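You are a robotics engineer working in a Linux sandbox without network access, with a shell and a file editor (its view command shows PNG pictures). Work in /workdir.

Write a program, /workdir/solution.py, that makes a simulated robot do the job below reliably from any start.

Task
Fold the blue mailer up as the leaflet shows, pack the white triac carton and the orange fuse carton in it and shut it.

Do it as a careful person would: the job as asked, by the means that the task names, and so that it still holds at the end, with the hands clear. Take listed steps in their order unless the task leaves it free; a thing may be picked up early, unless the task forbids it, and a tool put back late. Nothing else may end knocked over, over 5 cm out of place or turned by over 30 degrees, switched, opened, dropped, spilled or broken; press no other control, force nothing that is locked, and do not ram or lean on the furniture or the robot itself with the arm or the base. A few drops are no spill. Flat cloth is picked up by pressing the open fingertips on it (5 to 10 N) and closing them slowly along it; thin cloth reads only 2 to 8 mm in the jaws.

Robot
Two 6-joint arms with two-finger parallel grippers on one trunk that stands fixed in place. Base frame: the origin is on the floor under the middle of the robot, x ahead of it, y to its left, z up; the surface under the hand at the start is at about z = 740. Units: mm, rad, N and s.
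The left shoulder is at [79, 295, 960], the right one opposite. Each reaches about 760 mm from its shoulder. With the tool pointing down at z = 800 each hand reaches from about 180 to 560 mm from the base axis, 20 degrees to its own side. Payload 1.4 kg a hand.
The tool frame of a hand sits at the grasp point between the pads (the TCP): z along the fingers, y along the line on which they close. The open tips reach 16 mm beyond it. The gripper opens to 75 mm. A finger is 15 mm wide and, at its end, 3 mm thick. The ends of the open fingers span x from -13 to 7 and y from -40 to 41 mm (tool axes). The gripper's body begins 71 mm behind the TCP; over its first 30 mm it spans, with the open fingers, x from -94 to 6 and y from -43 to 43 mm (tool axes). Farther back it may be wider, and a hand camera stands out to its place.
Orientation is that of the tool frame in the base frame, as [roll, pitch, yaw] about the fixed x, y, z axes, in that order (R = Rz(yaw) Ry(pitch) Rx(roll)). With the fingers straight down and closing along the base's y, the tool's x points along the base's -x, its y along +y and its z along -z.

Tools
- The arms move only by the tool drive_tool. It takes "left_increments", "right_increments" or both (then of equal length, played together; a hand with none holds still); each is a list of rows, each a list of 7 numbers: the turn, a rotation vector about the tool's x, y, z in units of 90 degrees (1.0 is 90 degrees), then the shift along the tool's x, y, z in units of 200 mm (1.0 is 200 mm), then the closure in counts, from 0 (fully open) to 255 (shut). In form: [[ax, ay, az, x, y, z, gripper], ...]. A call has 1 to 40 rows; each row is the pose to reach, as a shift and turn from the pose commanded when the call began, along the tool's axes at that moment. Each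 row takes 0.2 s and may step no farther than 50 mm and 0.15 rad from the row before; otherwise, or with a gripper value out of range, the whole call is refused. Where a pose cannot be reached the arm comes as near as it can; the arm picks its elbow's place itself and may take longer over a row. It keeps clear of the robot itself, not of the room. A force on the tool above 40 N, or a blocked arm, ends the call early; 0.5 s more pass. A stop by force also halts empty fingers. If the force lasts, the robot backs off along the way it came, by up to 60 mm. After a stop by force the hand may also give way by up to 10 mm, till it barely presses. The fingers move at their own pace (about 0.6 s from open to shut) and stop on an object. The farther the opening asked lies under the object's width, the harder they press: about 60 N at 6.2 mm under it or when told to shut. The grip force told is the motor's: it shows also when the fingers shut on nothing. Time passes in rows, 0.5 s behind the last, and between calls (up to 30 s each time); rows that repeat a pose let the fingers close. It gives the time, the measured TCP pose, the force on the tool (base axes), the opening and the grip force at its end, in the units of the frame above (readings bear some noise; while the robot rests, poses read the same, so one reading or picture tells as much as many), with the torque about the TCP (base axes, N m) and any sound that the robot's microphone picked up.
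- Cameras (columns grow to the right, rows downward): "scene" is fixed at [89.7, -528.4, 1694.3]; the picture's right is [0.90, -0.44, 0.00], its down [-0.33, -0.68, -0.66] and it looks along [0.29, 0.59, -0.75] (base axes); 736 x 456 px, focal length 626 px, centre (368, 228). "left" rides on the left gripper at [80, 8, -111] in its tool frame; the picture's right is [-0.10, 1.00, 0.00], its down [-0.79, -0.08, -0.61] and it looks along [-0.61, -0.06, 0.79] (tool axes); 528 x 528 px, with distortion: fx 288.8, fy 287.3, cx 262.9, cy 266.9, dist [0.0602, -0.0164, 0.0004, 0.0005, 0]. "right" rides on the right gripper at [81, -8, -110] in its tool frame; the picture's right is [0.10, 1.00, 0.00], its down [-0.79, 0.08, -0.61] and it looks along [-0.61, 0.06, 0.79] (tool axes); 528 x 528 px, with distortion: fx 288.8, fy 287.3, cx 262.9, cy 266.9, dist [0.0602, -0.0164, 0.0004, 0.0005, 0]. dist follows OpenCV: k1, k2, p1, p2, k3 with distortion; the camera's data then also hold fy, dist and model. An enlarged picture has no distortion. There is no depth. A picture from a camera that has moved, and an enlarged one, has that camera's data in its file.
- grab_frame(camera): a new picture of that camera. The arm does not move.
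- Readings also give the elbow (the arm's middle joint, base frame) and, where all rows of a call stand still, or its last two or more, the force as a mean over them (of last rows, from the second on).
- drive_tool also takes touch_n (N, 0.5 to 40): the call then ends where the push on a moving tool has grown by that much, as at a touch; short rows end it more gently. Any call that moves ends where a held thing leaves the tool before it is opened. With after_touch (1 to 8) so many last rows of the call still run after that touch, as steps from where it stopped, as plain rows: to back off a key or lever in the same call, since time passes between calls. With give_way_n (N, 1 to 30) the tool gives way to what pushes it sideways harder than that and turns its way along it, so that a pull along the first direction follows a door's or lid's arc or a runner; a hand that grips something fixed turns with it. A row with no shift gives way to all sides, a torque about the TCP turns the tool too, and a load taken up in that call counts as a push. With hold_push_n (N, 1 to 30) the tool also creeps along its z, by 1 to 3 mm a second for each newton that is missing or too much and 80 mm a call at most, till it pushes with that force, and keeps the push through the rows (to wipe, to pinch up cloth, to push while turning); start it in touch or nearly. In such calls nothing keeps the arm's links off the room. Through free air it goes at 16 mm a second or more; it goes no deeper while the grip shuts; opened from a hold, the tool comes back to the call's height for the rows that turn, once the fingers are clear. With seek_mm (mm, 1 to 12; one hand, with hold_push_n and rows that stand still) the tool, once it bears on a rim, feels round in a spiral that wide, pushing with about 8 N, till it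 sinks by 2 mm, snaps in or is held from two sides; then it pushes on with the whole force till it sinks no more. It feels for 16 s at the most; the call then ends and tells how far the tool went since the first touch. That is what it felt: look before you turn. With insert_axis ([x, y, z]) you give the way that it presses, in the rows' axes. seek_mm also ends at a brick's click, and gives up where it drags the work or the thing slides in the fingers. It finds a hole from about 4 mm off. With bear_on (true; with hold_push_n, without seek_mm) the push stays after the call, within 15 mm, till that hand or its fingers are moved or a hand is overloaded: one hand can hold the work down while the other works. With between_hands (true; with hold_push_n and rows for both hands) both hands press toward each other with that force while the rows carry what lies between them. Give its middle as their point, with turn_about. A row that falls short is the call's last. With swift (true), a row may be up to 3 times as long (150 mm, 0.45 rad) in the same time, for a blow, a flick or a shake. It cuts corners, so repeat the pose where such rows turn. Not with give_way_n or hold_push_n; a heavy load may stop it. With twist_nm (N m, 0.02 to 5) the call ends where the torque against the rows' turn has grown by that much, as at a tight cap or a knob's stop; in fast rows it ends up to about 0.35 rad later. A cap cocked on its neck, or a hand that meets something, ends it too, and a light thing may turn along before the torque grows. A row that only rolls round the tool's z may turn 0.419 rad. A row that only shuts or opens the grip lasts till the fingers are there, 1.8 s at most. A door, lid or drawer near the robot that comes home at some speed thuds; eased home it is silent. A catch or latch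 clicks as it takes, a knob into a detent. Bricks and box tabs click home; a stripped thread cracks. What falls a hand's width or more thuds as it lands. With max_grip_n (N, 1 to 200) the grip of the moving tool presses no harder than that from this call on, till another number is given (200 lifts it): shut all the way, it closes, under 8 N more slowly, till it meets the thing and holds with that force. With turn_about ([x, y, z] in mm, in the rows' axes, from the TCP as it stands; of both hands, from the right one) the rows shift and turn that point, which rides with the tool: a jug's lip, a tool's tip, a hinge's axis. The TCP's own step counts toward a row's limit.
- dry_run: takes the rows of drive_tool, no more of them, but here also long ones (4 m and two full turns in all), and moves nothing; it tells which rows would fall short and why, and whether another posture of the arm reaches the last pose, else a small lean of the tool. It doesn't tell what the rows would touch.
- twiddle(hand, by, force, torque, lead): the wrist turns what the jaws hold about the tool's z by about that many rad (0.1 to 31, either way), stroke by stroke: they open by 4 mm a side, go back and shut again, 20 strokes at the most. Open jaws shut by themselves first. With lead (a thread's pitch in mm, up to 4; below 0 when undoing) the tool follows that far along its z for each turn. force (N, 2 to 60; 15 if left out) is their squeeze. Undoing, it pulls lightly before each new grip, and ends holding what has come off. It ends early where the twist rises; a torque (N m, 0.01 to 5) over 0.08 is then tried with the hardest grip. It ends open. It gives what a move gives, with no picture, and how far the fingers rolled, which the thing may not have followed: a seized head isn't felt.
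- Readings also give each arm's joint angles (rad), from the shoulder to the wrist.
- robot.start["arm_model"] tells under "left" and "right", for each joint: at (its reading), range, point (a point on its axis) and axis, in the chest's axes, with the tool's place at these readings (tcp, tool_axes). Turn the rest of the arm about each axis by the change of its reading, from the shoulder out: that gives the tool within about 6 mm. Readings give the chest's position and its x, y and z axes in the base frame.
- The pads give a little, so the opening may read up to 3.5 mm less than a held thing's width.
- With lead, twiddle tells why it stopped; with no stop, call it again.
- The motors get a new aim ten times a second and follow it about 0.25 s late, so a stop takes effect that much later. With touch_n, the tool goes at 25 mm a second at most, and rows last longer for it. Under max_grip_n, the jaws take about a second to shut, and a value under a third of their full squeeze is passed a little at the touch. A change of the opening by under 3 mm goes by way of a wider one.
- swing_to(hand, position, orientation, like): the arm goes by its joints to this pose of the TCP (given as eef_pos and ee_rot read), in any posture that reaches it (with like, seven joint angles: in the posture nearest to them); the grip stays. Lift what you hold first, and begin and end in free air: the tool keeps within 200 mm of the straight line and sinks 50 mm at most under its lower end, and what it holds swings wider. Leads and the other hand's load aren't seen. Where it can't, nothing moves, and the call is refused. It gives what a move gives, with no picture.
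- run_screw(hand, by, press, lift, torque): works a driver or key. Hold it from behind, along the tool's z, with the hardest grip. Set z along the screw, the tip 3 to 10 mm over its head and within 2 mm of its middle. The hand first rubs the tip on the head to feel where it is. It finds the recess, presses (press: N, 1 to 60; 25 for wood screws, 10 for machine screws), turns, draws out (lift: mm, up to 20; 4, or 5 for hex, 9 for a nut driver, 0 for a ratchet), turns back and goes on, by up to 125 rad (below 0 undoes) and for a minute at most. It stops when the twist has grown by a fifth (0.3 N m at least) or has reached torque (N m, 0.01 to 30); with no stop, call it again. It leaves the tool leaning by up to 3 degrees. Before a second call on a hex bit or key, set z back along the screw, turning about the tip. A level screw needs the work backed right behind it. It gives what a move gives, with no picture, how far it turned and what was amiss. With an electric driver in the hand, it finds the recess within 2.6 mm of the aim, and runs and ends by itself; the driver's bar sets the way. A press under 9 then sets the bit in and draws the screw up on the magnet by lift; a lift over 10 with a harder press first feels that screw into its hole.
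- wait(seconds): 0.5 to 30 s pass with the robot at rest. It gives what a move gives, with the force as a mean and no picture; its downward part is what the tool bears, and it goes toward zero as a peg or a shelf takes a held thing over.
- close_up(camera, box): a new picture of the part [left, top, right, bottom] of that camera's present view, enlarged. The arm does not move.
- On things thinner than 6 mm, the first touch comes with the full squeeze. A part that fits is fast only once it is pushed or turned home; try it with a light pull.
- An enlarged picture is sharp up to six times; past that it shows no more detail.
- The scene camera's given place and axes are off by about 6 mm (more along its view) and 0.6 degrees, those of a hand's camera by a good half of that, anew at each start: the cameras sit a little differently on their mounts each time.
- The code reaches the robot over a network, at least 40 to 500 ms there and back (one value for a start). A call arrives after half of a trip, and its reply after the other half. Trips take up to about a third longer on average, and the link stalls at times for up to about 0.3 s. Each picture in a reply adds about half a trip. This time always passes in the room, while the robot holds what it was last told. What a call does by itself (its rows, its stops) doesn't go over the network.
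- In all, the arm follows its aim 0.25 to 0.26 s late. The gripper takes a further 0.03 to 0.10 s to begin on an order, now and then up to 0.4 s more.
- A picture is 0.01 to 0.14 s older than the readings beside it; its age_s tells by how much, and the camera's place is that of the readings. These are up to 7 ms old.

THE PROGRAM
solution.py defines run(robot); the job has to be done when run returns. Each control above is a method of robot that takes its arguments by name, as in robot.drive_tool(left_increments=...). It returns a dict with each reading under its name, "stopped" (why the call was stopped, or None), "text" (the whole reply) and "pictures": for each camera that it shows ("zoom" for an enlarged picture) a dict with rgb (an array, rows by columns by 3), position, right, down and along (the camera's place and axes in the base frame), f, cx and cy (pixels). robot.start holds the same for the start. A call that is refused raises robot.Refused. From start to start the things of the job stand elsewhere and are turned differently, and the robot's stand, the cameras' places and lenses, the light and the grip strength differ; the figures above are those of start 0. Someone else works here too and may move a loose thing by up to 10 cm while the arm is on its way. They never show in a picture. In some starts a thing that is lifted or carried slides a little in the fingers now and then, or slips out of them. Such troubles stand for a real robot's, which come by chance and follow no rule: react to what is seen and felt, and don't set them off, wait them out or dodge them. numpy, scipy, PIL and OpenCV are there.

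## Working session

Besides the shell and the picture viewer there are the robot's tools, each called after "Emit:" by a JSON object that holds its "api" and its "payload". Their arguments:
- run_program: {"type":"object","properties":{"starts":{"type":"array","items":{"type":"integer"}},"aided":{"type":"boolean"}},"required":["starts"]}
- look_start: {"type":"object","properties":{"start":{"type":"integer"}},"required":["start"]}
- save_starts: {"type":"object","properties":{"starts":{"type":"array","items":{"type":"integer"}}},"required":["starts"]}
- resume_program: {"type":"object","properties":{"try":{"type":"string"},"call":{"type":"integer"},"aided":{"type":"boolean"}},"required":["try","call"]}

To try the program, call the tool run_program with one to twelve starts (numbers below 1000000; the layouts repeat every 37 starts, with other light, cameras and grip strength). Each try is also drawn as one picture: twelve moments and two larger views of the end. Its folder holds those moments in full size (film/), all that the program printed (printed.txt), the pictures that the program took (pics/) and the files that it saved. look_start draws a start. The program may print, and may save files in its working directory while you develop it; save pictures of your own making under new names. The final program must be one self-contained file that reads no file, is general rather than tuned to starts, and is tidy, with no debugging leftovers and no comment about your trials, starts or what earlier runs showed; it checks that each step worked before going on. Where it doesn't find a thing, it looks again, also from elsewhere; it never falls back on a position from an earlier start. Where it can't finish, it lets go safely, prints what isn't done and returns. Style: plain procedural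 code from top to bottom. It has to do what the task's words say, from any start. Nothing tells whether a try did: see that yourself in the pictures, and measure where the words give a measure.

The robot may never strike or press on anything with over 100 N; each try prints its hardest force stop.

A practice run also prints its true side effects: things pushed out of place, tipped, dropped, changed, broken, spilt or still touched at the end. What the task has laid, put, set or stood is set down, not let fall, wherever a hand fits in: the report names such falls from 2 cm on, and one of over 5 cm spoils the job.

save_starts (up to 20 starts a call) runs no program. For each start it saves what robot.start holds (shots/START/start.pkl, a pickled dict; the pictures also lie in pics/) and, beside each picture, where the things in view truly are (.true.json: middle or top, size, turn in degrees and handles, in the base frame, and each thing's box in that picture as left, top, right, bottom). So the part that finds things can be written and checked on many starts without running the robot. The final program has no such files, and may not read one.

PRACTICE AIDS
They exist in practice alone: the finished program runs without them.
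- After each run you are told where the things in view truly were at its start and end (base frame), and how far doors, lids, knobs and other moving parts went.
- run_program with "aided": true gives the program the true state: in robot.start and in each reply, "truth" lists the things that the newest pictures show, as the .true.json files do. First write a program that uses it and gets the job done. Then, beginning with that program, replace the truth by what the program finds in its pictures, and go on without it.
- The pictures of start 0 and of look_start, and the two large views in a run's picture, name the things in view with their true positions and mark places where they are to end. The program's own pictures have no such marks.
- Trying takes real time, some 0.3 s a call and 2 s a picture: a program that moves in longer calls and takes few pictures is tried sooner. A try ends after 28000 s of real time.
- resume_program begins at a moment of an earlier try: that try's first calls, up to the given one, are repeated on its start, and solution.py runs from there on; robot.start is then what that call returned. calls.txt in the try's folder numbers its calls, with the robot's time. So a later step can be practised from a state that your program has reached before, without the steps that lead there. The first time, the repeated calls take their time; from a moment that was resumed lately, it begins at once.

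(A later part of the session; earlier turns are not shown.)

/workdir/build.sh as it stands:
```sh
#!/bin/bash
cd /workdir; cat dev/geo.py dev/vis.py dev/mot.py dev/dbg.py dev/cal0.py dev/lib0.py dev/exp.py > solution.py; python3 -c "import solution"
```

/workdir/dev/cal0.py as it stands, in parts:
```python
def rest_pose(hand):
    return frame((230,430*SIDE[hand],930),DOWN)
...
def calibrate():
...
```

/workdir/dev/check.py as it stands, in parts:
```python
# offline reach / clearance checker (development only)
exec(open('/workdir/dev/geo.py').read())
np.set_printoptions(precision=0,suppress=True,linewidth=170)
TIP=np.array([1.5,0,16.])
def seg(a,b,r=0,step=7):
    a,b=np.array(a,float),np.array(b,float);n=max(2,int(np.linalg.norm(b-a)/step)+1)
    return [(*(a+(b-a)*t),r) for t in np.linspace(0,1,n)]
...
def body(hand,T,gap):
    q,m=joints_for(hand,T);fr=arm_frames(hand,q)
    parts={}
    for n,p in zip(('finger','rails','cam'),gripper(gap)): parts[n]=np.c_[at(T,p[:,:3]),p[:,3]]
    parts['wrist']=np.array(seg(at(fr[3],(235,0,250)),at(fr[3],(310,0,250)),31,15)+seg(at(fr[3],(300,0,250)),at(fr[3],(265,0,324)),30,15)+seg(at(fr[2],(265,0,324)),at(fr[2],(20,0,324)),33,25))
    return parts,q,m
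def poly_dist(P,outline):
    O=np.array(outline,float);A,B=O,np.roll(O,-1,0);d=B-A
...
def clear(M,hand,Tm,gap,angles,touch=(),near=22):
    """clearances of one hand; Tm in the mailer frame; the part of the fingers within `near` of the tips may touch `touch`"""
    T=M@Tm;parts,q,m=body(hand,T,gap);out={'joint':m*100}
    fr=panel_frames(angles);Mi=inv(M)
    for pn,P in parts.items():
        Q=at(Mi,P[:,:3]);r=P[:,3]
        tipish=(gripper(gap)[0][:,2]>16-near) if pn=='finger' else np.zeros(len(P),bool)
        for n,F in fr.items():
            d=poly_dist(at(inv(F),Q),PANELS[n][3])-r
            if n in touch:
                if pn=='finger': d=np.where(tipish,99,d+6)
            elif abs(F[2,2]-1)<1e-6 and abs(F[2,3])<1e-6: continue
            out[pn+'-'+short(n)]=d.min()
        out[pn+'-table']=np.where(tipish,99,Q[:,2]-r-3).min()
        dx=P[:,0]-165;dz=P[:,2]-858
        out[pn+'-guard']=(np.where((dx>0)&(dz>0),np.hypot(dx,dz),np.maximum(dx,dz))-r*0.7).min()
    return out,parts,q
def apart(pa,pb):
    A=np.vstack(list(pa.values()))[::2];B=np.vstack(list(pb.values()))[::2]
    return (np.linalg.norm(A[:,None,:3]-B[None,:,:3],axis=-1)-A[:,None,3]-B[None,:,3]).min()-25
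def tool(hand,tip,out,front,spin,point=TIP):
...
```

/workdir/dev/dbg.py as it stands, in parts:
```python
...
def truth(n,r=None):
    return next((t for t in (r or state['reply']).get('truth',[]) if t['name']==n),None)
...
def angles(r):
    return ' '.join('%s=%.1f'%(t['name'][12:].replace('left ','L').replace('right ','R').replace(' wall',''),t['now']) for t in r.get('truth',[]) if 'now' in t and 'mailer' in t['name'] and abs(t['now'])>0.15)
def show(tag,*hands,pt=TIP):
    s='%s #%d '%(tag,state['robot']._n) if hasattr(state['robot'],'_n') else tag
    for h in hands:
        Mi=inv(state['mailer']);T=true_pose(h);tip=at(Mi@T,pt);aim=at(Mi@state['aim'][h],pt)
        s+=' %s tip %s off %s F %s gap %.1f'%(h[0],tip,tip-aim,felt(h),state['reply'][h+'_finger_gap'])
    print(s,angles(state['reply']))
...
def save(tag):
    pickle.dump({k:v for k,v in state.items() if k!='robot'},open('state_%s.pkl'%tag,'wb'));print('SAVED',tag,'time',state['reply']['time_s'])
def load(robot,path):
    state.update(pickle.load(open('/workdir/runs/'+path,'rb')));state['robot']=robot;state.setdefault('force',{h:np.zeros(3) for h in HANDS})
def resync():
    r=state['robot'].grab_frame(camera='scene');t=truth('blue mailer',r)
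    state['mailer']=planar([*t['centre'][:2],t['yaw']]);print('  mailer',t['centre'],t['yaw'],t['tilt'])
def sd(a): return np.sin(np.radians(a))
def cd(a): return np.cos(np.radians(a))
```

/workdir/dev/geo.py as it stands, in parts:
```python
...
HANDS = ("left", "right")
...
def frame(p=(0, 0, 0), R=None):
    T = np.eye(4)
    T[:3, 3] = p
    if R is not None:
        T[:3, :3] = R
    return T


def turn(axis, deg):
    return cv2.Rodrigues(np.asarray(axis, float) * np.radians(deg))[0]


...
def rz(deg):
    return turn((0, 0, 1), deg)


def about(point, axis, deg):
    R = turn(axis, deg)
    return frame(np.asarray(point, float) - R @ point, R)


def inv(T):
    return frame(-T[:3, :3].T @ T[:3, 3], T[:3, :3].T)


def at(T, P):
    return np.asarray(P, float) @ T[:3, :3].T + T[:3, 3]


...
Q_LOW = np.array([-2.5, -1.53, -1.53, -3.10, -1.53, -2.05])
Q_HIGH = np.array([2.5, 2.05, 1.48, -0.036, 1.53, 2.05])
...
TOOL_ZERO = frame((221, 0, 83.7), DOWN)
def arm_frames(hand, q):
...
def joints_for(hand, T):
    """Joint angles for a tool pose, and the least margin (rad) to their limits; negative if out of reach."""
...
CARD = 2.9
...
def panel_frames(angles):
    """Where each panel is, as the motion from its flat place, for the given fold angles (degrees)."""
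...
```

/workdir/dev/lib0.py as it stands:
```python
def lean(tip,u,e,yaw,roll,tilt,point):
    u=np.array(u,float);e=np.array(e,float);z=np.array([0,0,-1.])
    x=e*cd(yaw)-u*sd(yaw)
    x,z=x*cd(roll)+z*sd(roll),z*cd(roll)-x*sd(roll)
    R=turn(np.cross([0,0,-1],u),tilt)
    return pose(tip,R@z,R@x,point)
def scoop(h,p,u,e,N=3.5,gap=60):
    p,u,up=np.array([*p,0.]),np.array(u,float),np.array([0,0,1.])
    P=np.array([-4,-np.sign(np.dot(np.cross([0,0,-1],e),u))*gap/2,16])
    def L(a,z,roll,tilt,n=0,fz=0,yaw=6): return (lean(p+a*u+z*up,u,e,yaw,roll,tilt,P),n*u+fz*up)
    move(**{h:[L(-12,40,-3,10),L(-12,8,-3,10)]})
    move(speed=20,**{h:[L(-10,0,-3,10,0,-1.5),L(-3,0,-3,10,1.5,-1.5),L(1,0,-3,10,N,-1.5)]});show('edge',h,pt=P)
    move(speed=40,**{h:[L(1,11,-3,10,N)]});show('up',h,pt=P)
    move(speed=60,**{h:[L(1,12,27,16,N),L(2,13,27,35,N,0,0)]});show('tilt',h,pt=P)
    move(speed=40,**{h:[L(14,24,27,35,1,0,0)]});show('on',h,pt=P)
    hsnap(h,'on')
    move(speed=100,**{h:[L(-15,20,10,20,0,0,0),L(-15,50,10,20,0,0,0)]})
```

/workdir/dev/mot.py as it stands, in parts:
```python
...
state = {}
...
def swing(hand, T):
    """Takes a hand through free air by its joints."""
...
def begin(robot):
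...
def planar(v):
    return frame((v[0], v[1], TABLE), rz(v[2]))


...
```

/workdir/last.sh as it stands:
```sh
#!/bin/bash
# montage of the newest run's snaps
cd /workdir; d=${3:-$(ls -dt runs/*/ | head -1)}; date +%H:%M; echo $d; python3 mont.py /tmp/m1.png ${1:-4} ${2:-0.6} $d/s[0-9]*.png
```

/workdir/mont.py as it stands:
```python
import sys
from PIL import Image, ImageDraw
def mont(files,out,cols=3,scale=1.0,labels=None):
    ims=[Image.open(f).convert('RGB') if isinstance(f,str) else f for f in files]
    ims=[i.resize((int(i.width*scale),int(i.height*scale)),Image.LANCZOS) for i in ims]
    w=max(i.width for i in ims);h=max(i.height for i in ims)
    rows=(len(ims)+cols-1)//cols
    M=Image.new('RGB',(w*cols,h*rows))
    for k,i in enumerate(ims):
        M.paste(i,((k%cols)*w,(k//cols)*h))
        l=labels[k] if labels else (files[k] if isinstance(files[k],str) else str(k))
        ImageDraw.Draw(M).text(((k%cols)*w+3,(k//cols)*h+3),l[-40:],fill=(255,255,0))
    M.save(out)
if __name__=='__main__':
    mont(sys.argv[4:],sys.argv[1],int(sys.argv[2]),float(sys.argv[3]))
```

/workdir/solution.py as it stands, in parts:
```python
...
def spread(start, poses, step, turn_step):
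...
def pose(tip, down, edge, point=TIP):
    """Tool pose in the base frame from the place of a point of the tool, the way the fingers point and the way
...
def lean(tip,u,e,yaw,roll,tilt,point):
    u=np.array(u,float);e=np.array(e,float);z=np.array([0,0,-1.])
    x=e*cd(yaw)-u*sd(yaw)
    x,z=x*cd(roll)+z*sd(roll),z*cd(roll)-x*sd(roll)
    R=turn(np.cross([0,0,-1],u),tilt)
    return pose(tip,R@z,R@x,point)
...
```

```bash
cd /workdir; head -3 runs/021_start0/calls.txt; sed -n 45,52p runs/021_start0/calls.txt | cut -c1-150; tail -2 runs/021_start0/calls.txt | cut -c1-150; tail -45 runs/020_start0/solution.py | sed -n 18,60p; cat runs/020_start0/printed.txt
```

```text
1 1.3 s swing_to
2 2.6 s swing_to
3 6.4 s drive_tool
45 77.8 s drive_tool
46 79.4 s drive_tool
47 81.8 s drive_tool
48 83.8 s drive_tool
49 86.0 s drive_tool
50 87.2 s drive_tool
51 89.6 s drive_tool
52 91.0 s drive_tool
87 151.4 s grab_frame
88 151.6 s close_up
    u=np.array(u,float);e=np.array(e,float);z=np.array([0,0,-1.])
    x=e*cd(yaw)-u*sd(yaw)
    x,z=x*cd(roll)+z*sd(roll),z*cd(roll)-x*sd(roll)
    R=turn(np.cross([0,0,-1],u),tilt)
    return pose(tip,R@z,R@x,point)
def scoop(h,p,u,e,N=3.5,gap=60):
    p,u,up=np.array([*p,0.]),np.array(u,float),np.array([0,0,1.])
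    P=np.array([-4,-np.sign(np.dot(np.cross([0,0,-1],e),u))*gap/2,16])
    def L(a,z,roll,tilt,n=0,fz=0,yaw=6): return (lean(p+a*u+z*up,u,e,yaw,roll,tilt,P),n*u+fz*up)
    move(**{h:[L(-12,40,-3,10),L(-12,8,-3,10)]})
    move(speed=20,**{h:[L(-10,0,-3,10,0,-1.5),L(-3,0,-3,10,1.5,-1.5),L(1,0,-3,10,N,-1.5)]});show('edge',h,pt=P)
    move(speed=40,**{h:[L(1,11,-3,10,N)]});show('up',h,pt=P)
    move(speed=60,**{h:[L(1,12,27,16,N),L(2,13,27,35,N,0,0)]});show('tilt',h,pt=P)
    move(speed=40,**{h:[L(14,24,27,35,1,0,0)]});show('on',h,pt=P)
    hsnap(h,'on')
    move(speed=100,**{h:[L(-15,20,10,20,0,0,0),L(-15,50,10,20,0,0,0)]})
def run(robot):
    load(robot,'012_start0/state_cal.pkl')
    d=(-0.35,0.2,-1)
    grip('right',0)
    move(right=[pose((40,10,100),d,(1,0,0)),pose((40,10,15),d,(1,0,0))])
    move(speed=30,right=(pose((40,10,4),d,(1,0,0)),(0,0,-15)));show('hold','right')
    grip('left',60)
    move(left=pose((-230,0,100),(0,0,-1),(0,-1,0)))
    save('hold')
    for p in ((-220.2,0),(-142.6,90),(-134.2,190),(-142.6,-75)):
        print('---',p)
        scoop('left',p,(1,0,0),(0,-1,0))
hold #4  r tip [46.3  5.3  2. ] off [ 6.3 -4.7 -2. ] F [ -0.8   0.6 -16.1] gap 0.0 
SAVED hold time 81.8
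--- (-220.2, 0)
edge #8  l tip [-218.    -0.5    0.7] off [ 1.2 -0.5  0.7] F [ 3.2 -0.1 -1.7] gap 60.3 
up #9  l tip [-217.9   -0.4    9.9] off [ 1.3 -0.4 -1.1] F [ 3.2  0.  -0.4] gap 60.1 Linner=1.0 Lwall top=1.3 Louter=2.7
tilt #10  l tip [-212.4   -2.3   12.5] off [ 5.8 -2.3 -0.5] F [ 2.4 -0.4  0.9] gap 60.1 Linner=2.6 Lwall top=3.0 Louter=4.8
on #11  l tip [-210.9   -1.7   21.7] off [-4.7 -1.7 -2.3] F [2.1 0.1 0. ] gap 60.1 Linner=4.7 Lwall top=5.3 Louter=7.8
  hsnap on Linner=4.7 Lwall top=5.3 Louter=7.8
--- (-142.6, 90)
edge #15  l tip [-140.2   88.6    0.5] off [ 1.4 -1.4  0.5] F [ 3.3 -0.2 -0.5] gap 60.1 Lwall top=0.7 Linner=0.8
up #16  l tip [-139.6   88.2    9.2] off [ 2.  -1.8 -1.8] F [3.2 0.2 0.2] gap 60.3 Lback ear=8.5 Lwall top=0.7 Linner=0.8
tilt #17  l tip [-121.4   83.9   14. ] off [19.2 -6.1  1. ] F [-0.  -0.1  0.1] gap 59.9 Lback ear=1.2 Lwall top=0.7 Linner=0.8
on #18  l tip [-121.7   86.1   22.1] off [ 6.9 -3.9 -1.9] F [-0.2  0.1  0. ] gap 59.9 Lback ear=1.2 Lwall top=0.7 Linner=0.8
  hsnap on Lback ear=1.2 Lwall top=0.7 Linner=0.8
--- (-134.2, 190)
edge #22  l tip [-131.6  130.6    3.8] off [  1.6 -59.4   3.8] F [ 3.7 -1.2  3.2] gap 60.1 Lwall top=0.7 Linner=0.8
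   NOTE None ['the left forearm leant on something, up to 11 N']
up #23  l tip [-118.4  136.7    5.2] off [ 14.8 -53.3  -5.8] F [ 1.1 -1.9  2.3] gap 59.9 Lwall top=0.7 Linner=0.8
   NOTE None ['the left forearm leant on something, up to 6 N']
tilt #24  l tip [-113.8  195.4   23.8] off [18.4  5.4 10.8] F [ 0.8  0.5 -1.2] gap 59.9 
on #25  l tip [-112.2  185.5   20.1] off [ 8.  -4.5 -3.9] F [-0.3  0.2  0.5] gap 59.9 
  hsnap on 
--- (-142.6, -75)
edge #29  l tip [-140.9  -78.4    1.1] off [ 0.7 -3.4  1.1] F [ 3.4  0.2 -1.4] gap 60.3 Lwall top=0.7 Linner=0.8
up #30  l tip [-140.2  -78.8   10.6] off [ 1.4 -3.8 -0.4] F [3.3 0.4 0.6] gap 60.3 Lfront ear=10.1 Lwall top=0.7 Linner=0.8
tilt #31  l tip [-123.7  -83.4   13.5] off [16.9 -8.4  0.5] F [-0.  -0.2  0.5] gap 59.9 Lwall top=0.7 Linner=0.8
on #32  l tip [-122.6  -80.6   23.4] off [ 6.  -5.6 -0.6] F [ 0.9  1.  -1.8] gap 59.9 Lwall top=0.7 Linner=0.8
  hsnap on Lwall top=0.7 Linner=0.8
```

```bash
cd /workdir; cat > dev/exp.py <<'E'
def run(robot):
    begin(robot)
    t=truth('blue mailer',robot.start);state['mailer']=planar([*t['centre'][:2],t['yaw']])
    for h in HANDS: swing(h,rest_pose(h))
    calibrate()
    print('calls',robot._n)
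    save('cal')
E
python3 - <<'E'
import re
s=open('/workdir/dev/dbg.py').read()
s=s.replace("print('SAVED',tag,'time',state['reply']['time_s'])","print('SAVED',tag,'call',state['robot']._n+OFF[0])")
s=s.replace("pickle.dump({k:v for k,v in state.items() if k!='robot'}","state['call']=state['robot']._n+OFF[0];pickle.dump({k:v for k,v in state.items() if k!='robot'}")
s=s.replace("state['robot']=robot;","state['robot']=robot;OFF[0]=state.get('call',0);")
s=s.replace("state['robot']._n) if","state['robot']._n+OFF[0]) if")
s=s.replace("LOG=[]","LOG=[];OFF=[0]")
open('/workdir/dev/dbg.py','w').write(s)
E
./build.sh; grep -n "scene0" dev/*.py | head
```

```text
dev/dbg.py:24:    p=state.setdefault('scene0',None) or state['robot'].start['pictures']['scene']
```

Emit:
{"api": "run_program", "payload": {"starts": [15], "aided": true}}

```text
start 15: the program ran to its end; ended at 66 s after 42 calls; force stops 0; side effects: none; picture: runs/022_start15/film.png
truly, at the start (base frame, mm): blue mailer middle [395.0, 89.0, 741.0], turned -86.0 degrees; white triac carton middle [431.0, -225.0, 749.0], turned -122.0 degrees; blue mailer inside top [399.0, 89.0, 743.0], turned -86.0 degrees; orange fuse carton middle [676.0, -140.0, 749.0], turned 146.0 degrees; blue mailer front wall middle [309.0, 82.0, 741.0], turned to -0.0 degrees (shut 90.0, open 0.0); scrap tray middle [385.0, -505.0, 751.0], turned -90.0 degrees; blue mailer left front ear middle [302.0, 197.0, 741.0], turned to -0.0 degrees (shut 90.0, open 0.0); blue mailer right front ear middle [318.0, -32.0, 741.0], turned to -0.0 degrees (shut 90.0, open 0.0); blue mailer left outer wall middle [387.0, 212.0, 741.0], turned to -0.0 degrees (shut 90.0, open 0.0); blue mailer right outer wall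 middle [404.0, -35.0, 741.0], turned to -0.0 degrees (shut 90.0, open 0.0); blue mailer left wall top middle [384.0, 246.0, 741.0], turned to 0.0 degrees (shut 90.0, open 0.0); blue mailer back wall middle [482.0, 95.0, 741.0], turned to -0.0 degrees (shut 90.0, open 0.0); cartridge fuse middle [419.0, -680.0, 751.0], turned -90.0 degrees; blue mailer right wall top middle [407.0, -69.0, 741.0], turned to 0.0 degrees (shut 90.0, open 0.0); blue mailer left back ear middle [473.0, 209.0, 741.0], turned to 0.0 degrees (shut 90.0, open 0.0); fuse rest middle [440.0, -680.0, 745.0], turned -90.0 degrees
truly, at the end (base frame, mm): blue mailer middle [395.0, 89.0, 741.0], turned -86.0 degrees; white triac carton middle [431.0, -225.0, 749.0], turned -122.0 degrees; blue mailer inside top [399.0, 89.0, 743.0], turned -86.0 degrees; orange fuse carton middle [676.0, -140.0, 749.0], turned 146.0 degrees; scrap tray middle [385.0, -505.0, 751.0], turned -90.0 degrees; scorched processor middle [385.0, -325.0, 757.0], turned -90.0 degrees; chip stand middle [385.0, -325.0, 747.0], turned -90.0 degrees; blue mailer left inner wall middle [382.0, 279.0, 741.0], turned to 0.0 degrees (shut 90.0, open 0.0); blue mailer left wall top middle [384.0, 246.0, 741.0], turned to 0.0 degrees (shut 90.0, open 0.0); blue mailer left front ear middle [302.0, 197.0, 741.0], turned to -0.0 degrees (shut 90.0, open 0.0); blue mailer left outer wall middle [387.0, 212.0, 741.0], turned to -0.0 degrees (shut 90.0, open 0.0); red thumb nut middle [553.0, -470.0, 790.0], turned -90.0 degrees; red thumb nut middle [553.0, -370.0, 790.0], turned -90.0 degrees; finned cooler middle [553.0, -420.0, 780.0], turned -90.0 degrees; processor middle [553.0, -420.0, 764.0], turned -90.0 degrees; cartridge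 fuse middle [419.0, -680.0, 751.0], turned -90.0 degrees
truly, parts that move: blue mailer front wall turns from 90 (shut) to 0 (open) degrees: -0 at the start, -0 to -0 on the way, -0 at the end; blue mailer left front ear turns from 90 (shut) to 0 (open) degrees: -0 at the start, -0 to -0 on the way, -0 at the end; blue mailer right front ear turns from 90 (shut) to 0 (open) degrees: -0 at the start, -0 to -0 on the way, -0 at the end; blue mailer left outer wall turns from 90 (shut) to 0 (open) degrees: -0 at the start, -0 to -0 on the way, -0 at the end; blue mailer right outer wall turns from 90 (shut) to 0 (open) degrees: -0 at the start, -0 to -0 on the way, -0 at the end; blue mailer left wall top turns from 90 (shut) to 0 (open) degrees: 0 at the start, 0 to 0 on the way, 0 at the end; blue mailer back wall turns from 90 (shut) to 0 (open) degrees: -0 at the start, -0 to -0 on the way, -0 at the end; blue mailer right wall top turns from 90 (shut) to 0 (open) degrees: 0 at the start, 0 to 0 on the way, 0 at the end
left [-1.3  1.3  2.6] 0.8035714285714286 [2.3 2.1 2.  1.5 1.8 1.4 1.2 3.4 1.8]
right [ 3.2 -0.1 -3.8] 0.9732142857142857 [2.3 2.1 2.  1.5 1.8 1.4 1.2 3.4 1.8 1.7 1.2 2.5 1.5 2.1 1.5 1.3 1.4 2.1]
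{'left': array([-3.7, -0.2,  0.3,  0.1, -1.5, -0.4,  0.9, -0.3, -1.5, -0.8,  1. , -1.5,  1.3,  2.1,  0.1,  0.2,  0.1]), 'right': array([ 3.7,  0.2, -2.7, -0.2, -1.3, -0.4,  0.4,  0. ,  1.9, -1.6, -1.1,  3.6, -0.2, -3.7, -0.3,  0. ,  0.3])} [396.   82.8 -86.6]
calls 43
SAVED cal call 43
```

```bash
cd /workdir; python3 - <<'E'
import pickle,numpy as np
s=open('/workdir/dev/dbg.py').read()
s=s.replace("state['robot']._n+OFF[0]","state['robot']._n-1+OFF[0]")
s=s.replace("state['mailer']=planar([*t['centre'][:2],t['yaw']]);","state['mailer']=state['truth shift']@planar([*t['centre'][:2],t['yaw']]);")
s=s.replace("p=state.setdefault('scene0',None) or state['robot'].start['pictures']['scene']","p=state['scene']")
open('/workdir/dev/dbg.py','w').write(s)
exec(open('dev/geo.py').read())
st=pickle.load(open('runs/022_start15/state_cal.pkl','rb'))
st['call']=42
st['truth shift']=st['mailer']@inv(frame((395,89,740),rz(-86)))
p=pickle.load(open('shots/15/start.pkl','rb'))['pictures']['scene'];st['scene']={k:v for k,v in p.items() if k!='rgb'}
pickle.dump(st,open('runs/022_start15/state_cal.pkl','wb'))
E
cat > dev/dry.py <<'E'
# offline: plays stage functions with perfect arms, reports joint margin, arm distance, guard and panel clearances per tag
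import sys
C={};exec(open('/workdir/dev/check.py').read(),C)
exec(open('/workdir/solution.py').read())
np.set_printoptions(precision=0,suppress=True,linewidth=170)
REC={};ORDER=[];CUR={};ANG={};TOUCH={'left':(),'right':()}
def check_now(moving):
    ps=[]
    for h in HANDS:
        o,p,q=C['clear'](state['mailer'],h,inv(state['mailer'])@state['aim'][h],state['gap'][h],ANG,TOUCH[h]);ps.append(p)
        j=np.r_[q-Q_LOW,Q_HIGH-q]
        if j.min()*100<=o['joint']+1e-6: o['q%d'%(j.argmin()%6)]=o.pop('joint')
        for k,v in o.items(): CUR[h[0]+':'+k]=min(CUR.get(h[0]+':'+k,999),v)
    CUR['arms']=min(CUR.get('arms',999),C['apart'](*ps))
def move(speed=150,dwell=1,**paths):
    rows={}
    for h,stops in paths.items():
        stops=stops if isinstance(stops,list) else [stops];T=state['aim'][h];rows[h]=[]
        for s in stops:
            G=s[0] if isinstance(s,tuple) else s
            r=spread(T,[G],speed*0.2,min(0.12,speed*0.002));T=G
            rows[h]+=[(x,EXP.get(id(G)) if x is r[-1] else None) for x in r]
    n=max(len(r) for r in rows.values())
    for k in range(n):
        ex=None;arc=False
        for h,r in rows.items():
            state['aim'][h],e=r[min(k,len(r)-1)];ex=ex or e;arc=arc or any(x[1] for x in r)
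        if ex: ANG.update(ex)
        if ex or (not arc and (k%max(1,int(100/speed))==0 or k==n-1)): check_now(rows)
    return True
EXP={};KEEP=[]
def expect(T,**a):
    G=T[0] if isinstance(T,tuple) else T
    KEEP.append(G);EXP[id(G)]={k.replace('_',' '):v for k,v in a.items()};return T
def now(**a): ANG.update({k.replace('_',' '):v for k,v in a.items()})
def touching(h,*p): TOUCH[h]=p
def swing(h,T): state['aim'][h]=T;check_now([h])
def grip(h,gap,rows=4,**o): state['gap'][h]=max(gap,0);check_now([h]);return True
def show(tag,*a,**k):
    if tag not in REC: REC[tag]={};ORDER.append(tag)
    for k,v in CUR.items(): REC[tag][k]=min(REC[tag].get(k,999),v)
    CUR.clear()
def snap(*a,**k): pass
hsnap=save=resync=peek=snap
def dry(fn,places=None,angles={},n=4):
    REC.clear();ORDER.clear()
    for M in places or C['PLACES']:
        ANG.clear();ANG.update(angles);TOUCH.update(left=(),right=())
        state.update(mailer=M,aim={h:rest_pose(h) for h in HANDS},gap={h:75 for h in HANDS},force={h:np.zeros(3) for h in HANDS})
        fn();show('end')
    for t in ORDER: print('%-12s'%t,'  '.join('%s %.0f'%kv for kv in sorted(REC[t].items(),key=lambda kv:kv[1])[:n]))
E
cat >> dev/dbg.py <<'E'
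def expect(T,**a): return T
def now(**a): pass
def touching(h,*p): pass
def peek(h='scene'):
    r=state['robot'].grab_frame(camera=h);t=truth('blue mailer',r);print('      ',angles(r),t and (t['centre'],t['yaw'],t['tilt']))
E
cat > dev/lib0.py <<'E'
UP=np.array([0,0,1.])
def tool(tip,lean=(0,0),edge=0,point=TIP):
    """lean: degrees toward +x and +y; edge: way the camera side faces, 0 = front, 90 = right"""
    return pose(tip,(-np.tan(np.radians(lean[0])),-np.tan(np.radians(lean[1])),-1),(sd(edge),-cd(edge),0),point)
def slanted(tip,u,e,yaw,roll,tilt,point):
    u=np.array(u,float);e=np.array(e,float);z=np.array([0,0,-1.])
    x=e*cd(yaw)-u*sd(yaw)
    x,z=x*cd(roll)+z*sd(roll),z*cd(roll)-x*sd(roll)
    R=turn(np.cross([0,0,-1],u),tilt)
    return pose(tip,R@z,R@x,point)
def above(T,h): return frame((0,0,h))@T
def back_off(T,d): return T@frame((0,0,-d))
def hold(h,p,lean,edge,force=15,via=70):
    state['gap'][h]=0
    T=tool((*p,CARD+1),lean,edge)
    move(**{h:[above(T,via),above(T,12)]})
    move(speed=40,**{h:[(T,(0,0,-2)),(T,(0,0,-force))]})
def release(h,height=70):
    T=state['aim'][h]
    move(**{h:[above(T,2),above(T,height)]})
def scoop(h,p,u,e,N=3.5,gap=60,tilt=35):
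    p,u=np.array([*p,0.]),np.array(u,float)
    state['gap'][h]=gap
    P=np.array([-4,-np.sign(np.dot(np.cross([0,0,-1],e),u))*gap/2,16])
    def L(a,z,roll,tilt,n=0,fz=0,yaw=6): return (slanted(p+a*u+z*UP,u,e,yaw,roll,tilt,P),n*u+fz*UP)
    move(**{h:[L(-12,60,-3,10),L(-12,8,-3,10)]})
    move(speed=20,**{h:[L(-10,0,-3,10,0,-1.5),L(-3,0,-3,10,1.5,-1.5),L(1,0,-3,10,N,-1.5)]});show('edge',h,pt=P)
    move(speed=40,**{h:[L(1,11,-3,10,N)]});show('up',h,pt=P)
    move(speed=60,**{h:[L(1,12,27,16,N),L(2,13,27,tilt,N,0,0)]});show('tilt',h,pt=P)
    move(speed=40,**{h:[L(14,16,27,tilt,1,0,0)]});show('on',h,pt=P)
    return P
def crease(a,k):
    return k*np.interp(a,[0,24,32,55,180],[0,0.42,0.42,0.12,0.09])
E
cat > dev/exp.py <<'E'
def front():
    hold('left',(30,90),(-25,0),0);show('hold','left')
    u,e=(0,1,0),(1,0,0)
    touching('right','front')
    P=scoop('right',(35,-117.6),u,e);snap('on',(0,-60,20),130)
    release('left',25)
    hold('left',(-10,25),(-30,5),0,via=25);show('floor','left','right');snap('floor',(0,-60,20),130)
    def A(a,r=45):
        n=np.array([0,sd(a),cd(a)])
        tip=np.array([35,-56.5-r*cd(a),1.45+r*sd(a)])-n*1.45
        return expect((slanted(tip,u,e,0,27,np.interp(a,[0,70,140],[35,35,5]),P),n*crease(a,1.22)/0.055),front=a)
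    last=20
    for a in (30,45,70,100,140):
        move(speed=60,right=[A(b) for b in np.linspace(last,a,2+int(abs(a-last)/8))[1:]]);last=a
        show('a%d'%a,'right',pt=P);snap('a%d'%a,(0,-60,20),130)
    move(speed=60,right=[A(b) for b in np.linspace(140,70,8)[1:]]);show('back','right',pt=P);snap('back',(0,-60,20),130)
def run(robot):
    load(robot,'022_start15/state_cal.pkl')
    front()
E
./build.sh; cat > /tmp/d.py <<'E'
exec(open('/workdir/dev/dry.py').read())
dry(front)
E
time python3 /tmp/d.py
```

```text
hold         l:finger-table 24  l:joint 34  r:q3 42  l:q3 43
edge         r:joint 15  r:finger-table 21  l:finger-table 24  r:finger-front 27
up           r:joint 17  l:finger-table 24  r:finger-table 27  r:finger-front 33
tilt         r:rails-guard 0  r:finger-guard 16  r:wrist-guard 19  r:finger-table 23
on           r:rails-guard 6  r:wrist-guard 21  r:finger-guard 22  l:finger-table 24
floor        r:rails-guard 12  l:finger-table 20  r:wrist-guard 23  r:finger-table 26
a30          r:finger-front 12  r:rails-guard 18  l:finger-table 20  r:wrist-guard 28
a45          r:finger-front 10  l:finger-table 20  r:rails-guard 26  r:finger-Rfrontear 31
a70          r:finger-front 10  l:finger-table 20  r:finger-Rfrontear 31  r:rails-guard 36
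a100         r:finger-front 14  l:finger-table 20  arms 25  r:finger-Rfrontear 32
a140         arms -1  r:finger-front 18  l:finger-table 20  l:finger-front 31
back         arms 6  r:finger-front 13  l:finger-table 20  r:finger-Rfrontear 32
end          
real	0m5.385s
user	0m5.509s
sys	0m0.075s
```

```bash
cd /workdir; sed -i "s/hold('left',(-10,25),(-30,5),0,via=25)/hold('left',(-25,25),(-33,5),0,via=25)/" dev/exp.py; ./build.sh
```

```text
(no output)
```

Emit:
{"api": "resume_program", "payload": {"try": "022_start15", "call": 42, "aided": true}}

```text
start 15: the program ran to its end; ended at 103 s after 24 calls; force stops 0; side effects: order box is still touched; picture: runs/023_start15/film.png
truly, at the start (base frame, mm): blue mailer middle [395.0, 89.0, 741.0], turned -86.0 degrees; white triac carton middle [431.0, -225.0, 749.0], turned -122.0 degrees; blue mailer inside top [399.0, 89.0, 743.0], turned -86.0 degrees; orange fuse carton middle [676.0, -140.0, 749.0], turned 146.0 degrees; blue mailer front wall middle [309.0, 82.0, 741.0], turned to -0.0 degrees (shut 90.0, open 0.0); scrap tray middle [385.0, -505.0, 751.0], turned -90.0 degrees; blue mailer left front ear middle [302.0, 197.0, 741.0], turned to -0.0 degrees (shut 90.0, open 0.0); blue mailer right front ear middle [318.0, -32.0, 741.0], turned to -0.0 degrees (shut 90.0, open 0.0); blue mailer left outer wall middle [387.0, 212.0, 741.0], turned to -0.0 degrees (shut 90.0, open 0.0); blue mailer right outer wall middle [404.0, -35.0, 741.0], turned to -0.0 degrees (shut 90.0, open 0.0); blue mailer left wall top middle [384.0, 246.0, 741.0], turned to 0.0 degrees (shut 90.0, open 0.0); blue mailer back wall middle [482.0, 95.0, 741.0], turned to -0.0 degrees (shut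 90.0, open 0.0); cartridge fuse middle [419.0, -680.0, 751.0], turned -90.0 degrees; blue mailer right wall top middle [407.0, -69.0, 741.0], turned to 0.0 degrees (shut 90.0, open 0.0); blue mailer left back ear middle [473.0, 209.0, 741.0], turned to 0.0 degrees (shut 90.0, open 0.0); fuse rest middle [440.0, -680.0, 745.0], turned -90.0 degrees
truly, at the end (base frame, mm): blue mailer middle [413.0, 87.0, 741.0], turned -82.0 degrees; white triac carton middle [431.0, -225.0, 749.0], turned -122.0 degrees; blue mailer inside top [417.0, 88.0, 743.0], turned -82.0 degrees; orange fuse carton middle [676.0, -140.0, 749.0], turned 146.0 degrees; blue mailer back wall middle [499.0, 100.0, 741.0], turned to 0.0 degrees (shut 90.0, open 0.0); blue mailer front wall middle [327.0, 75.0, 742.0], turned to 0.0 degrees (shut 90.0, open 0.0); blue mailer left outer wall middle [395.0, 210.0, 742.0], turned to 0.1 degrees (shut 90.0, open 0.0); blue mailer left back ear middle [481.0, 213.0, 742.0], turned to 0.4 degrees (shut 90.0, open 0.0); blue mailer right front ear middle [345.0, -39.0, 742.0], turned to 0.0 degrees (shut 90.0, open 0.0); blue mailer left wall top middle [390.0, 243.0, 742.0], turned to -0.1 degrees (shut 90.0, open 0.0); blue mailer left front ear middle [312.0, 188.0, 742.0], turned to 0.0 degrees (shut 90.0, open 0.0); blue mailer right outer wall middle [431.0, -36.0, 742.0], turned to 0.3 degrees (shut 90.0, open 0.0); blue mailer left inner wall middle [386.0, 276.0, 742.0], turned to -0.0 degrees (shut 90.0, open 0.0); blue mailer lid middle [584.0, 112.0, 742.0], turned to 0.0 degrees (shut 90.0, open 0.0); blue mailer right wall top middle [436.0, -69.0, 742.0], turned to -0.0 degrees (shut 90.0, open 0.0); blue mailer right back ear middle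 [515.0, -14.0, 742.0], turned to 0.4 degrees (shut 90.0, open 0.0)
truly, parts that move: blue mailer front wall turns from 90 (shut) to 0 (open) degrees: -0 at the start, -0 to 8.1 on the way, 0 at the end; blue mailer left front ear turns from 90 (shut) to 0 (open) degrees: -0 at the start, -0 to -0 on the way, 0 at the end; blue mailer right front ear turns from 90 (shut) to 0 (open) degrees: -0 at the start, -0 to -0 on the way, 0 at the end; blue mailer left outer wall turns from 90 (shut) to 0 (open) degrees: -0 at the start, -0 to 0.4 on the way, 0.1 at the end; blue mailer right outer wall turns from 90 (shut) to 0 (open) degrees: -0 at the start, -0 to 0.5 on the way, 0.3 at the end; blue mailer left wall top turns from 90 (shut) to 0 (open) degrees: 0 at the start, -0.1 to 0 on the way, -0.1 at the end; blue mailer back wall turns from 90 (shut) to 0 (open) degrees: -0 at the start, -0 to 5.9 on the way, 0 at the end; blue mailer right wall top turns from 90 (shut) to 0 (open) degrees: 0 at the start, 0 to 0 on the way, -0 at the end
hold #44  l tip [25.5 83.4  1.6] off [-4.5 -6.6 -2.3] F [  0.3   0.3 -14.3] gap 0.0 
   NOTE None ['right hand out of reach, approached as far as the arm can: row 17 (row 17: the arm would meet the other arm; short by 17.0 mm and 0.052 rad)']
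edge #46  r tip [  36.4 -114.5   -6. ] off [ 1.4  2.1 -6. ] F [-0.1  2.5 -1. ] gap 60.2 
up #47  r tip [  36.3 -113.9    4.5] off [ 1.3  2.7 -6.5] F [-0.2  2.4  0.6] gap 60.2 back=3.0 front=0.5
tilt #48  r tip [  35.8 -109.3   14.1] off [0.8 6.3 1.1] F [0.3 1.6 0.5] gap 60.2 back=5.9 front=1.7 Router=0.5 Louter=0.4
on #49  r tip [  35.3 -110.7   10.1] off [ 0.3 -7.1 -5.9] F [1.1 1.3 0.6] gap 60.2 back=4.7 front=1.7 Router=0.5 Louter=0.4
  snap on back=4.7 front=1.7 Router=0.5 Louter=0.4 ([396.0, 88.0, 746.0], -86.0, 5)
floor #53  l tip [-27.8  24.5   2.3] off [-2.8 -0.5 -1.6] F [  0.5  -0.2 -15. ] gap 0.0 r tip [ 42.9 -80.8  24.7] off [ 3.  -3.2 -6.5] F [ 1.7 -0.8  3.4] gap 60.2 front=8.1 Louter=0.3 Router=0.3 lid=0.4
  snap floor front=8.1 Louter=0.3 Router=0.3 lid=0.4 ([404.0, 87.0, 741.0], -85.0, 0)
a30 #55  r tip [  2.9 -51.6  77.2] off [-32.1  44.6  54.5] F [ 1.7 -1.3  2.5] gap 59.9 Lback ear=0.4 Router=0.3 Rback ear=0.4
  snap a30 Lback ear=0.4 Router=0.3 Rback ear=0.4 ([413.0, 87.0, 741.0], -82.0, 0)
a45 #57  r tip [ 17.3 -55.6  64.2] off [-17.7  33.7  31.9] F [ 1.7 -2.3  2.2] gap 59.9 Lback ear=0.4 Router=0.3 Rback ear=0.4
  snap a45 Lback ear=0.4 Router=0.3 Rback ear=0.4 ([413.0, 87.0, 741.0], -82.0, 0)
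a70 #59  r tip [ 30.8 -58.   53.8] off [-4.2 15.3 10.6] F [ 0.6 -0.8  1. ] gap 59.9 Lback ear=0.4 Router=0.3 Rback ear=0.4
  snap a70 Lback ear=0.4 Router=0.3 Rback ear=0.4 ([413.0, 87.0, 741.0], -82.0, 0)
a100 #61  r tip [ 35.2 -37.   48.2] off [ 0.2 13.1  2.2] F [ 0.8 -1.1  1.5] gap 59.9 Lback ear=0.4 Router=0.3 Rback ear=0.4
  snap a100 Lback ear=0.4 Router=0.3 Rback ear=0.4 ([413.0, 87.0, 741.0], -82.0, 0)
a140 #63  r tip [ 39.8 -17.4  24.5] off [ 4.8  5.5 -6.9] F [ 0.2 -0.5  1.5] gap 59.9 Router=0.3 Lback ear=0.4 Rback ear=0.4
  snap a140 Router=0.3 Lback ear=0.4 Rback ear=0.4 ([413.0, 87.0, 741.0], -82.0, 0)
back #65  r tip [ 30.9 -59.5  51.4] off [-4.1 13.7  8.1] F [-0.2  0.3 -0.1] gap 59.9 Lback ear=0.4 Router=0.3 Rback ear=0.4
  snap back Lback ear=0.4 Router=0.3 Rback ear=0.4 ([413.0, 87.0, 741.0], -82.0, 0)
```

```bash
cd /workdir; ./last.sh 4 0.55
```

```text
18:09
runs/023_start15/
```

View /tmp/m1.png

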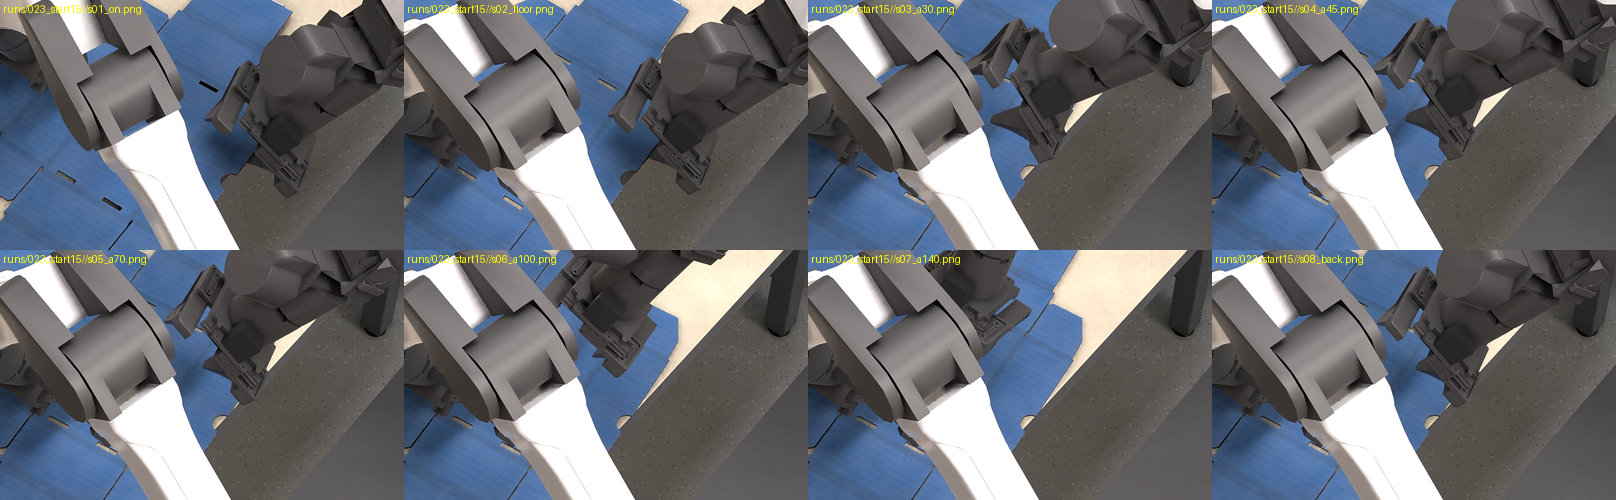

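```bash
cd /workdir; cat > /tmp/g.py <<'E'
exec(open('/workdir/dev/geo.py').read())
import pickle
np.set_printoptions(precision=0,suppress=True,linewidth=170)
def segd(a,b,c,d):
    t=np.linspace(0,1,60)[:,None];A=a+(b-a)*t;B=c+(d-c)*t
    return np.linalg.norm(A[:,None]-B[None],axis=-1).min()
def pts(h,q):
    f=arm_frames(h,q);T=f[-1]@TOOL_ZERO
    return dict(sh=at(f[1],(20,0,0)),el=at(f[2],(20,0,264)),wp=at(f[3],(265,0,324)),wc=at(f[4],(265,0,250)),g=at(T,(-44,0,-70)),tcp=T[:3,3],cam=at(T,(86,0,-120)))
def table(ql,qr):
    a,b=pts('left',ql),pts('right',qr);print(a);print(b)
    S=[('sh','el'),('el','wp'),('wp','wc'),('wc','g'),('g','tcp'),('cam','cam')]
    for s in S: print(s,np.array([segd(a[s[0]],a[s[1]],b[t[0]],b[t[1]]) for t in S]))
L=pickle.load(open('runs/023_start15/log.pkl','rb'))
for l in L[:4]: print(l[0],l[1],np.degrees(l[2]),np.degrees(l[3]))
table(L[1][3],L[2][2])
print('a140');l=[x for x in L if x[0]=='left'][-1];r=[x for x in L if x[0]=='right'][-2];table(l[2],r[2])
L0=pickle.load(open('runs/020_start0/log.pkl','rb'));L=pickle.load(open('runs/021_start0/log.pkl','rb'))
r=[x for x in L0 if x[0]=='right'][-1]
print('021');table(L[-4][2],r[3])
E
python3 /tmp/g.py; sed -n 43,47p runs/023_start15/calls.txt
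```

```text
left 70.1 [-19.  62. -25. -45. -23.  24.] [-19.  61. -24. -45. -23.  24.]
left 71.9 [-19.  68. -23. -47. -17.  23.] [-19.  62. -25. -45. -22.  23.]
right 75.9 [ 63.  49.  -4. -49.  -8.  26.] [ 61.  40.  -3. -41.  -7.  25.]
right 80.9 [ 60.  51.  -7. -51. -10.  29.] [ 61.  51.  -7. -50.  -8.  28.]
{'sh': array([ 79., 294., 960.]), 'el': array([ 301.,  218., 1082.]), 'wp': array([519., 145., 979.]), 'wc': array([527., 142., 906.]), 'g': array([526., 103., 817.]), 'tcp': array([481.,  73., 755.]), 'cam': array([397., 117., 868.])}
{'sh': array([  69., -282.,  960.]), 'el': array([ 159., -106., 1135.]), 'wp': array([ 258.,   86., 1005.]), 'wc': array([261.,  91., 931.]), 'g': array([275.,  91., 836.]), 'tcp': array([285.,  48., 766.]), 'cam': array([265., -39., 884.])}
('sh', 'el') [358. 156. 156. 190. 260. 323.]
('el', 'wp') [358. 156. 156. 191. 253. 302.]
('wp', 'wc') [465. 268. 266. 265. 267. 319.]
('wc', 'g') [499. 292. 273. 252. 249. 305.]
('g', 'tcp') [527. 327. 282. 222. 198. 276.]
('cam', 'cam') [421. 198. 153. 128. 129. 205.]
a140
{'sh': array([ 80., 296., 960.]), 'el': array([ 293.,  252., 1109.]), 'wp': array([462., 218., 926.]), 'wc': array([461., 218., 852.]), 'g': array([452., 179., 764.]), 'tcp': array([402., 150., 705.]), 'cam': array([328., 199., 823.])}
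{'sh': array([  75., -287.,  960.]), 'el': array([ 211., -163., 1150.]), 'wp': array([ 372.,  -18., 1020.]), 'wc': array([394.,   1., 953.]), 'g': array([399.,  50., 869.]), 'tcp': array([409.,  47., 787.]), 'cam': array([413., -87., 849.])}
('sh', 'el') [426. 296. 296. 313. 331. 445.]
('el', 'wp') [426. 252. 226. 188. 188. 319.]
('wp', 'wc') [508. 270. 228. 179. 179. 309.]
('wc', 'g') [545. 304. 248. 171. 141. 282.]
('g', 'tcp') [569. 333. 265. 175. 130. 277.]
('cam', 'cam') [502. 297. 245. 172. 169. 300.]
021
{'sh': array([ 80., 299., 960.]), 'el': array([ 129.,  296., 1219.]), 'wp': array([ 338.,  283., 1078.]), 'wc': array([ 370.,  282., 1012.]), 'g': array([400., 221., 943.]), 'tcp': array([382., 179., 874.]), 'cam': array([266., 256., 924.])}
{'sh': array([  72., -284.,  960.]), 'el': array([ 193., -114., 1121.]), 'wp': array([321.,  65., 997.]), 'wc': array([335.,  85., 928.]), 'g': array([358., 109., 837.]), 'tcp': array([366.,  86., 758.]), 'cam': array([319., -24., 845.])}
('sh', 'el') [418. 327. 327. 334. 358. 418.]
('el', 'wp') [406. 234. 234. 249. 298. 386.]
('wp', 'wc') [425. 223. 215. 216. 245. 352.]
('wc', 'g') [433. 184. 151. 147. 159. 276.]
('g', 'tcp') [427. 176. 117.  81.  82. 214.]
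('cam', 'cam') [426. 212. 184. 182. 194. 296.]
43 70.1 s drive_tool
44 71.9 s drive_tool
45 75.9 s drive_tool
46 80.9 s drive_tool
47 82.0 s drive_tool
```

```bash
cd /workdir; python3 - <<'E'
s=open('dev/check.py').read()
s=s.replace("fr=panel_frames(angles);Mi=inv(M)","W=about((0,56.5,1.45),(1,0,0),-angles.get('tilt',0));fr={k:W@v for k,v in panel_frames(angles).items()};Mi=inv(M)")
s=s.replace("    return parts,q,m\n","    G=at(T,(-44,0,-70));S=[at(fr[1],(20,0,0)),at(fr[2],(20,0,264)),at(fr[3],(265,0,324)),at(fr[4],(265,0,250)),G]\n    global CAPS;CAPS=np.array([p for a,b in zip(S,S[1:]) for p in seg(a,b,76,20)]+seg(G,T[:3,3],48,15))\n    return parts,q,m\n")
s=s.replace("    return out,parts,q\n","    parts['caps']=CAPS\n    return out,parts,q\n")
s=s.replace("""    A=np.vstack(list(pa.values()))[::2];B=np.vstack(list(pb.values()))[::2]
    return (np.linalg.norm(A[:,None,:3]-B[None,:,:3],axis=-1)-A[:,None,3]-B[None,:,3]).min()-25""","""    def d(A,B): return (np.linalg.norm(A[:,None,:3]-B[None,:,:3],axis=-1)-A[:,None,3]-B[None,:,3]).min()
    A=np.vstack([v for k,v in pa.items() if k!='caps'])[::2];B=np.vstack([v for k,v in pb.items() if k!='caps'])[::2]
    return min(d(A,B)-10,d(pa['caps'],pb['caps']))""")
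open('dev/check.py','w').write(s)
E
cat > dev/exp.py <<'E'
def front():
    hold('left',(-20,88),(-30,0),-55);show('hold','left')
    u,e=(0,1,0),(1,0,0);X=45
    touching('right','front')
    P=scoop('right',(X,-117.6),u,e)
    def A(floor,front,depth,tilt,point,z,force):
        F=about((0,56.5,1.45),(1,0,0),-floor)@panel_frames({'front':front})['front']
        return expect((slanted(at(F,(X,-117.6+depth,z)),u,e,0,27,tilt,point),force),tilt=floor,back=floor,front=front)
    def n(a): return np.array([0,sd(a),cd(a)])
    def lift(a): return A(a,0,np.interp(a,[8,50],[14,28]),np.interp(a,[35,55],[35,28]),P,np.interp(a,[8,55],[-14,0]),n(a)*crease(a,1.22)/0.174)
    move(speed=70,right=[lift(a) for a in (12,18,24,30)]);show('30','right',pt=P);peek()
    move(speed=70,right=[lift(a) for a in (36,42,48,54)]);show('54','right',pt=P);hsnap('right','54')
    top=66
    state['gap']['right']=0
    move(speed=40,dwell=4,right=A(top,0,28,90-top,TIP,1.45,np.zeros(3)));show('pinch','right');hsnap('right','pinch');save('pinch')
    def B(floor,front):
        return A(floor,front,28,90-floor-front,TIP,1.45,-UP*(crease(front,1.22)/0.113/cd(floor)+0.5))
    move(speed=70,right=[B(top-a,a) for a in (8,16,24,32,40)]);show('f40','right');peek()
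    release('left',40);move(left=tool((-230,60,120),(-10,0),0));now(tilt=0,back=25,front=66)
    move(speed=70,right=[B(top-a,a) for a in (48,57,66)]);show('f66','right');snap('f66',(0,-60,20),130)
    def Cc(a): return expect(B(0,a),front=a,back=25)
    move(speed=70,right=[Cc(a) for a in (80,95,110,125,140)]);show('f140','right');snap('f140',(0,-60,20),130)
    move(speed=70,right=[expect((B(0,a)[0],-UP*0.5),front=a) for a in (125,110,95,90)]);show('f90','right');peek()
    grip('right',40);show('open','right');peek()
    move(right=above(state['aim']['right'],70));snap('end',(0,-60,20),130)
def run(robot):
    load(robot,'022_start15/state_cal.pkl')
    front()
E
./build.sh; python3 /tmp/d.py
```

```text
hold         l:finger-table 22  r:q3 42  l:q3 44  l:rails-table 54
edge         arms -28  r:finger-table 21  l:finger-table 22  r:joint 24
up           arms -5  l:finger-table 22  r:joint 26  r:finger-table 27
tilt         r:rails-guard 0  arms 13  r:finger-guard 16  r:wrist-guard 19
on           r:rails-guard 6  r:wrist-guard 21  l:finger-table 22  r:finger-guard 22
30           r:finger-front 6  r:rails-guard 15  r:finger-Rfrontear 19  l:finger-table 22
54           r:finger-front 6  l:cam-Louter 8  l:cam-Ltop 10  l:cam-Linner 12
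pinch        l:cam-Louter -10  l:cam-Ltop -7  l:cam-Linner -2  r:finger-front 6
f40          l:cam-Louter 3  l:cam-Ltop 4  r:finger-front 6  l:cam-Linner 7
f66          r:finger-front 6  r:finger-Rfrontear 23  l:finger-table 24  l:finger-floor 26
f140         r:joint -70  r:q3 -26  r:finger-front 6  r:finger-Rfrontear 23
f90          r:joint -19  r:finger-front 6  r:finger-Rfrontear 23  l:q3 29
open         r:finger-front 25  r:finger-Rfrontear 29  l:q3 29  r:rails-front 40
end          l:q3 29  r:finger-front 32  r:finger-Rfrontear 38  r:rails-front 64
```

```bash
cd /workdir; cat > /tmp/e.py <<'E'
exec(open('/workdir/dev/dry.py').read())
for cx,cy in ((350,60),(370,60),(395,90),(392,155),(370,155)):
  state['mailer']=planar((cx,cy,-90))
  for roll in (27,40,50):
    o=[]
    for a in (40,66,90,110,125,140):
        F=panel_frames({'front':a})['front']
        T=slanted(at(F,(65,-90,1.45)),(0,1,0),(1,0,0),0,roll,90-a,TIP)
        q,m=joints_for('right',T);o.append('%d:%.0f'%(a,m*100))
    print(cx,cy,roll,o,np.degrees(q))
E
python3 /tmp/e.py
```

```text
350 60 27 ['40:42', '66:60', '90:94', '110:88', '125:51', '140:3'] [ 32.  74. -40.  -4.  48.  59.]
350 60 40 ['40:16', '66:42', '90:74', '110:79', '125:64', '140:37'] [ 29.  64. -18. -23.  58.  55.]
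350 60 50 ['40:-19', '66:32', '90:61', '110:66', '125:52', '140:40'] [ 26.  59.  -4. -40.  65.  48.]
370 60 27 ['40:44', '66:65', '90:101', '110:82', '125:42', '140:-14'] [ 31.  82. -56.   6.  48.  60.]
370 60 40 ['40:17', '66:47', '90:82', '110:78', '125:64', '140:25'] [ 27.  69. -28. -16.  57.  57.]
370 60 50 ['40:-14', '66:37', '90:69', '110:65', '125:51', '140:40'] [ 25.  63. -13. -34.  64.  51.]
395 90 27 ['40:59', '66:82', '90:119', '110:72', '125:24', '140:-32'] [ 32.  92. -76.  15.  49.  59.]
395 90 40 ['40:32', '66:64', '90:99', '110:79', '125:63', '140:7'] [ 29.  80. -52.  -6.  58.  54.]
395 90 50 ['40:5', '66:54', '90:86', '110:66', '125:52', '140:40'] [ 27.  69. -27. -30.  65.  46.]
392 155 27 ['40:87', '66:108', '90:110', '110:45', '125:-7', '140:-60'] [ 38.  91. -76.   9.  51.  51.]
392 155 40 ['40:53', '66:87', '90:109', '110:82', '125:40', '140:-12'] [ 36.  92. -76.  -4.  60.  42.]
392 155 50 ['40:27', '66:75', '90:96', '110:71', '125:54', '140:32'] [ 34.  72. -33. -41.  66.  30.]
370 155 27 ['40:84', '66:103', '90:116', '110:61', '125:11', '140:-41'] [ 40.  91. -76.   7.  52.  49.]
370 155 40 ['40:52', '66:81', '90:111', '110:83', '125:59', '140:8'] [ 37.  79. -51. -19.  60.  39.]
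370 155 50 ['40:24', '66:69', '90:95', '110:73', '125:55', '140:39'] [ 35.  66. -21. -51.  65.  27.]
```

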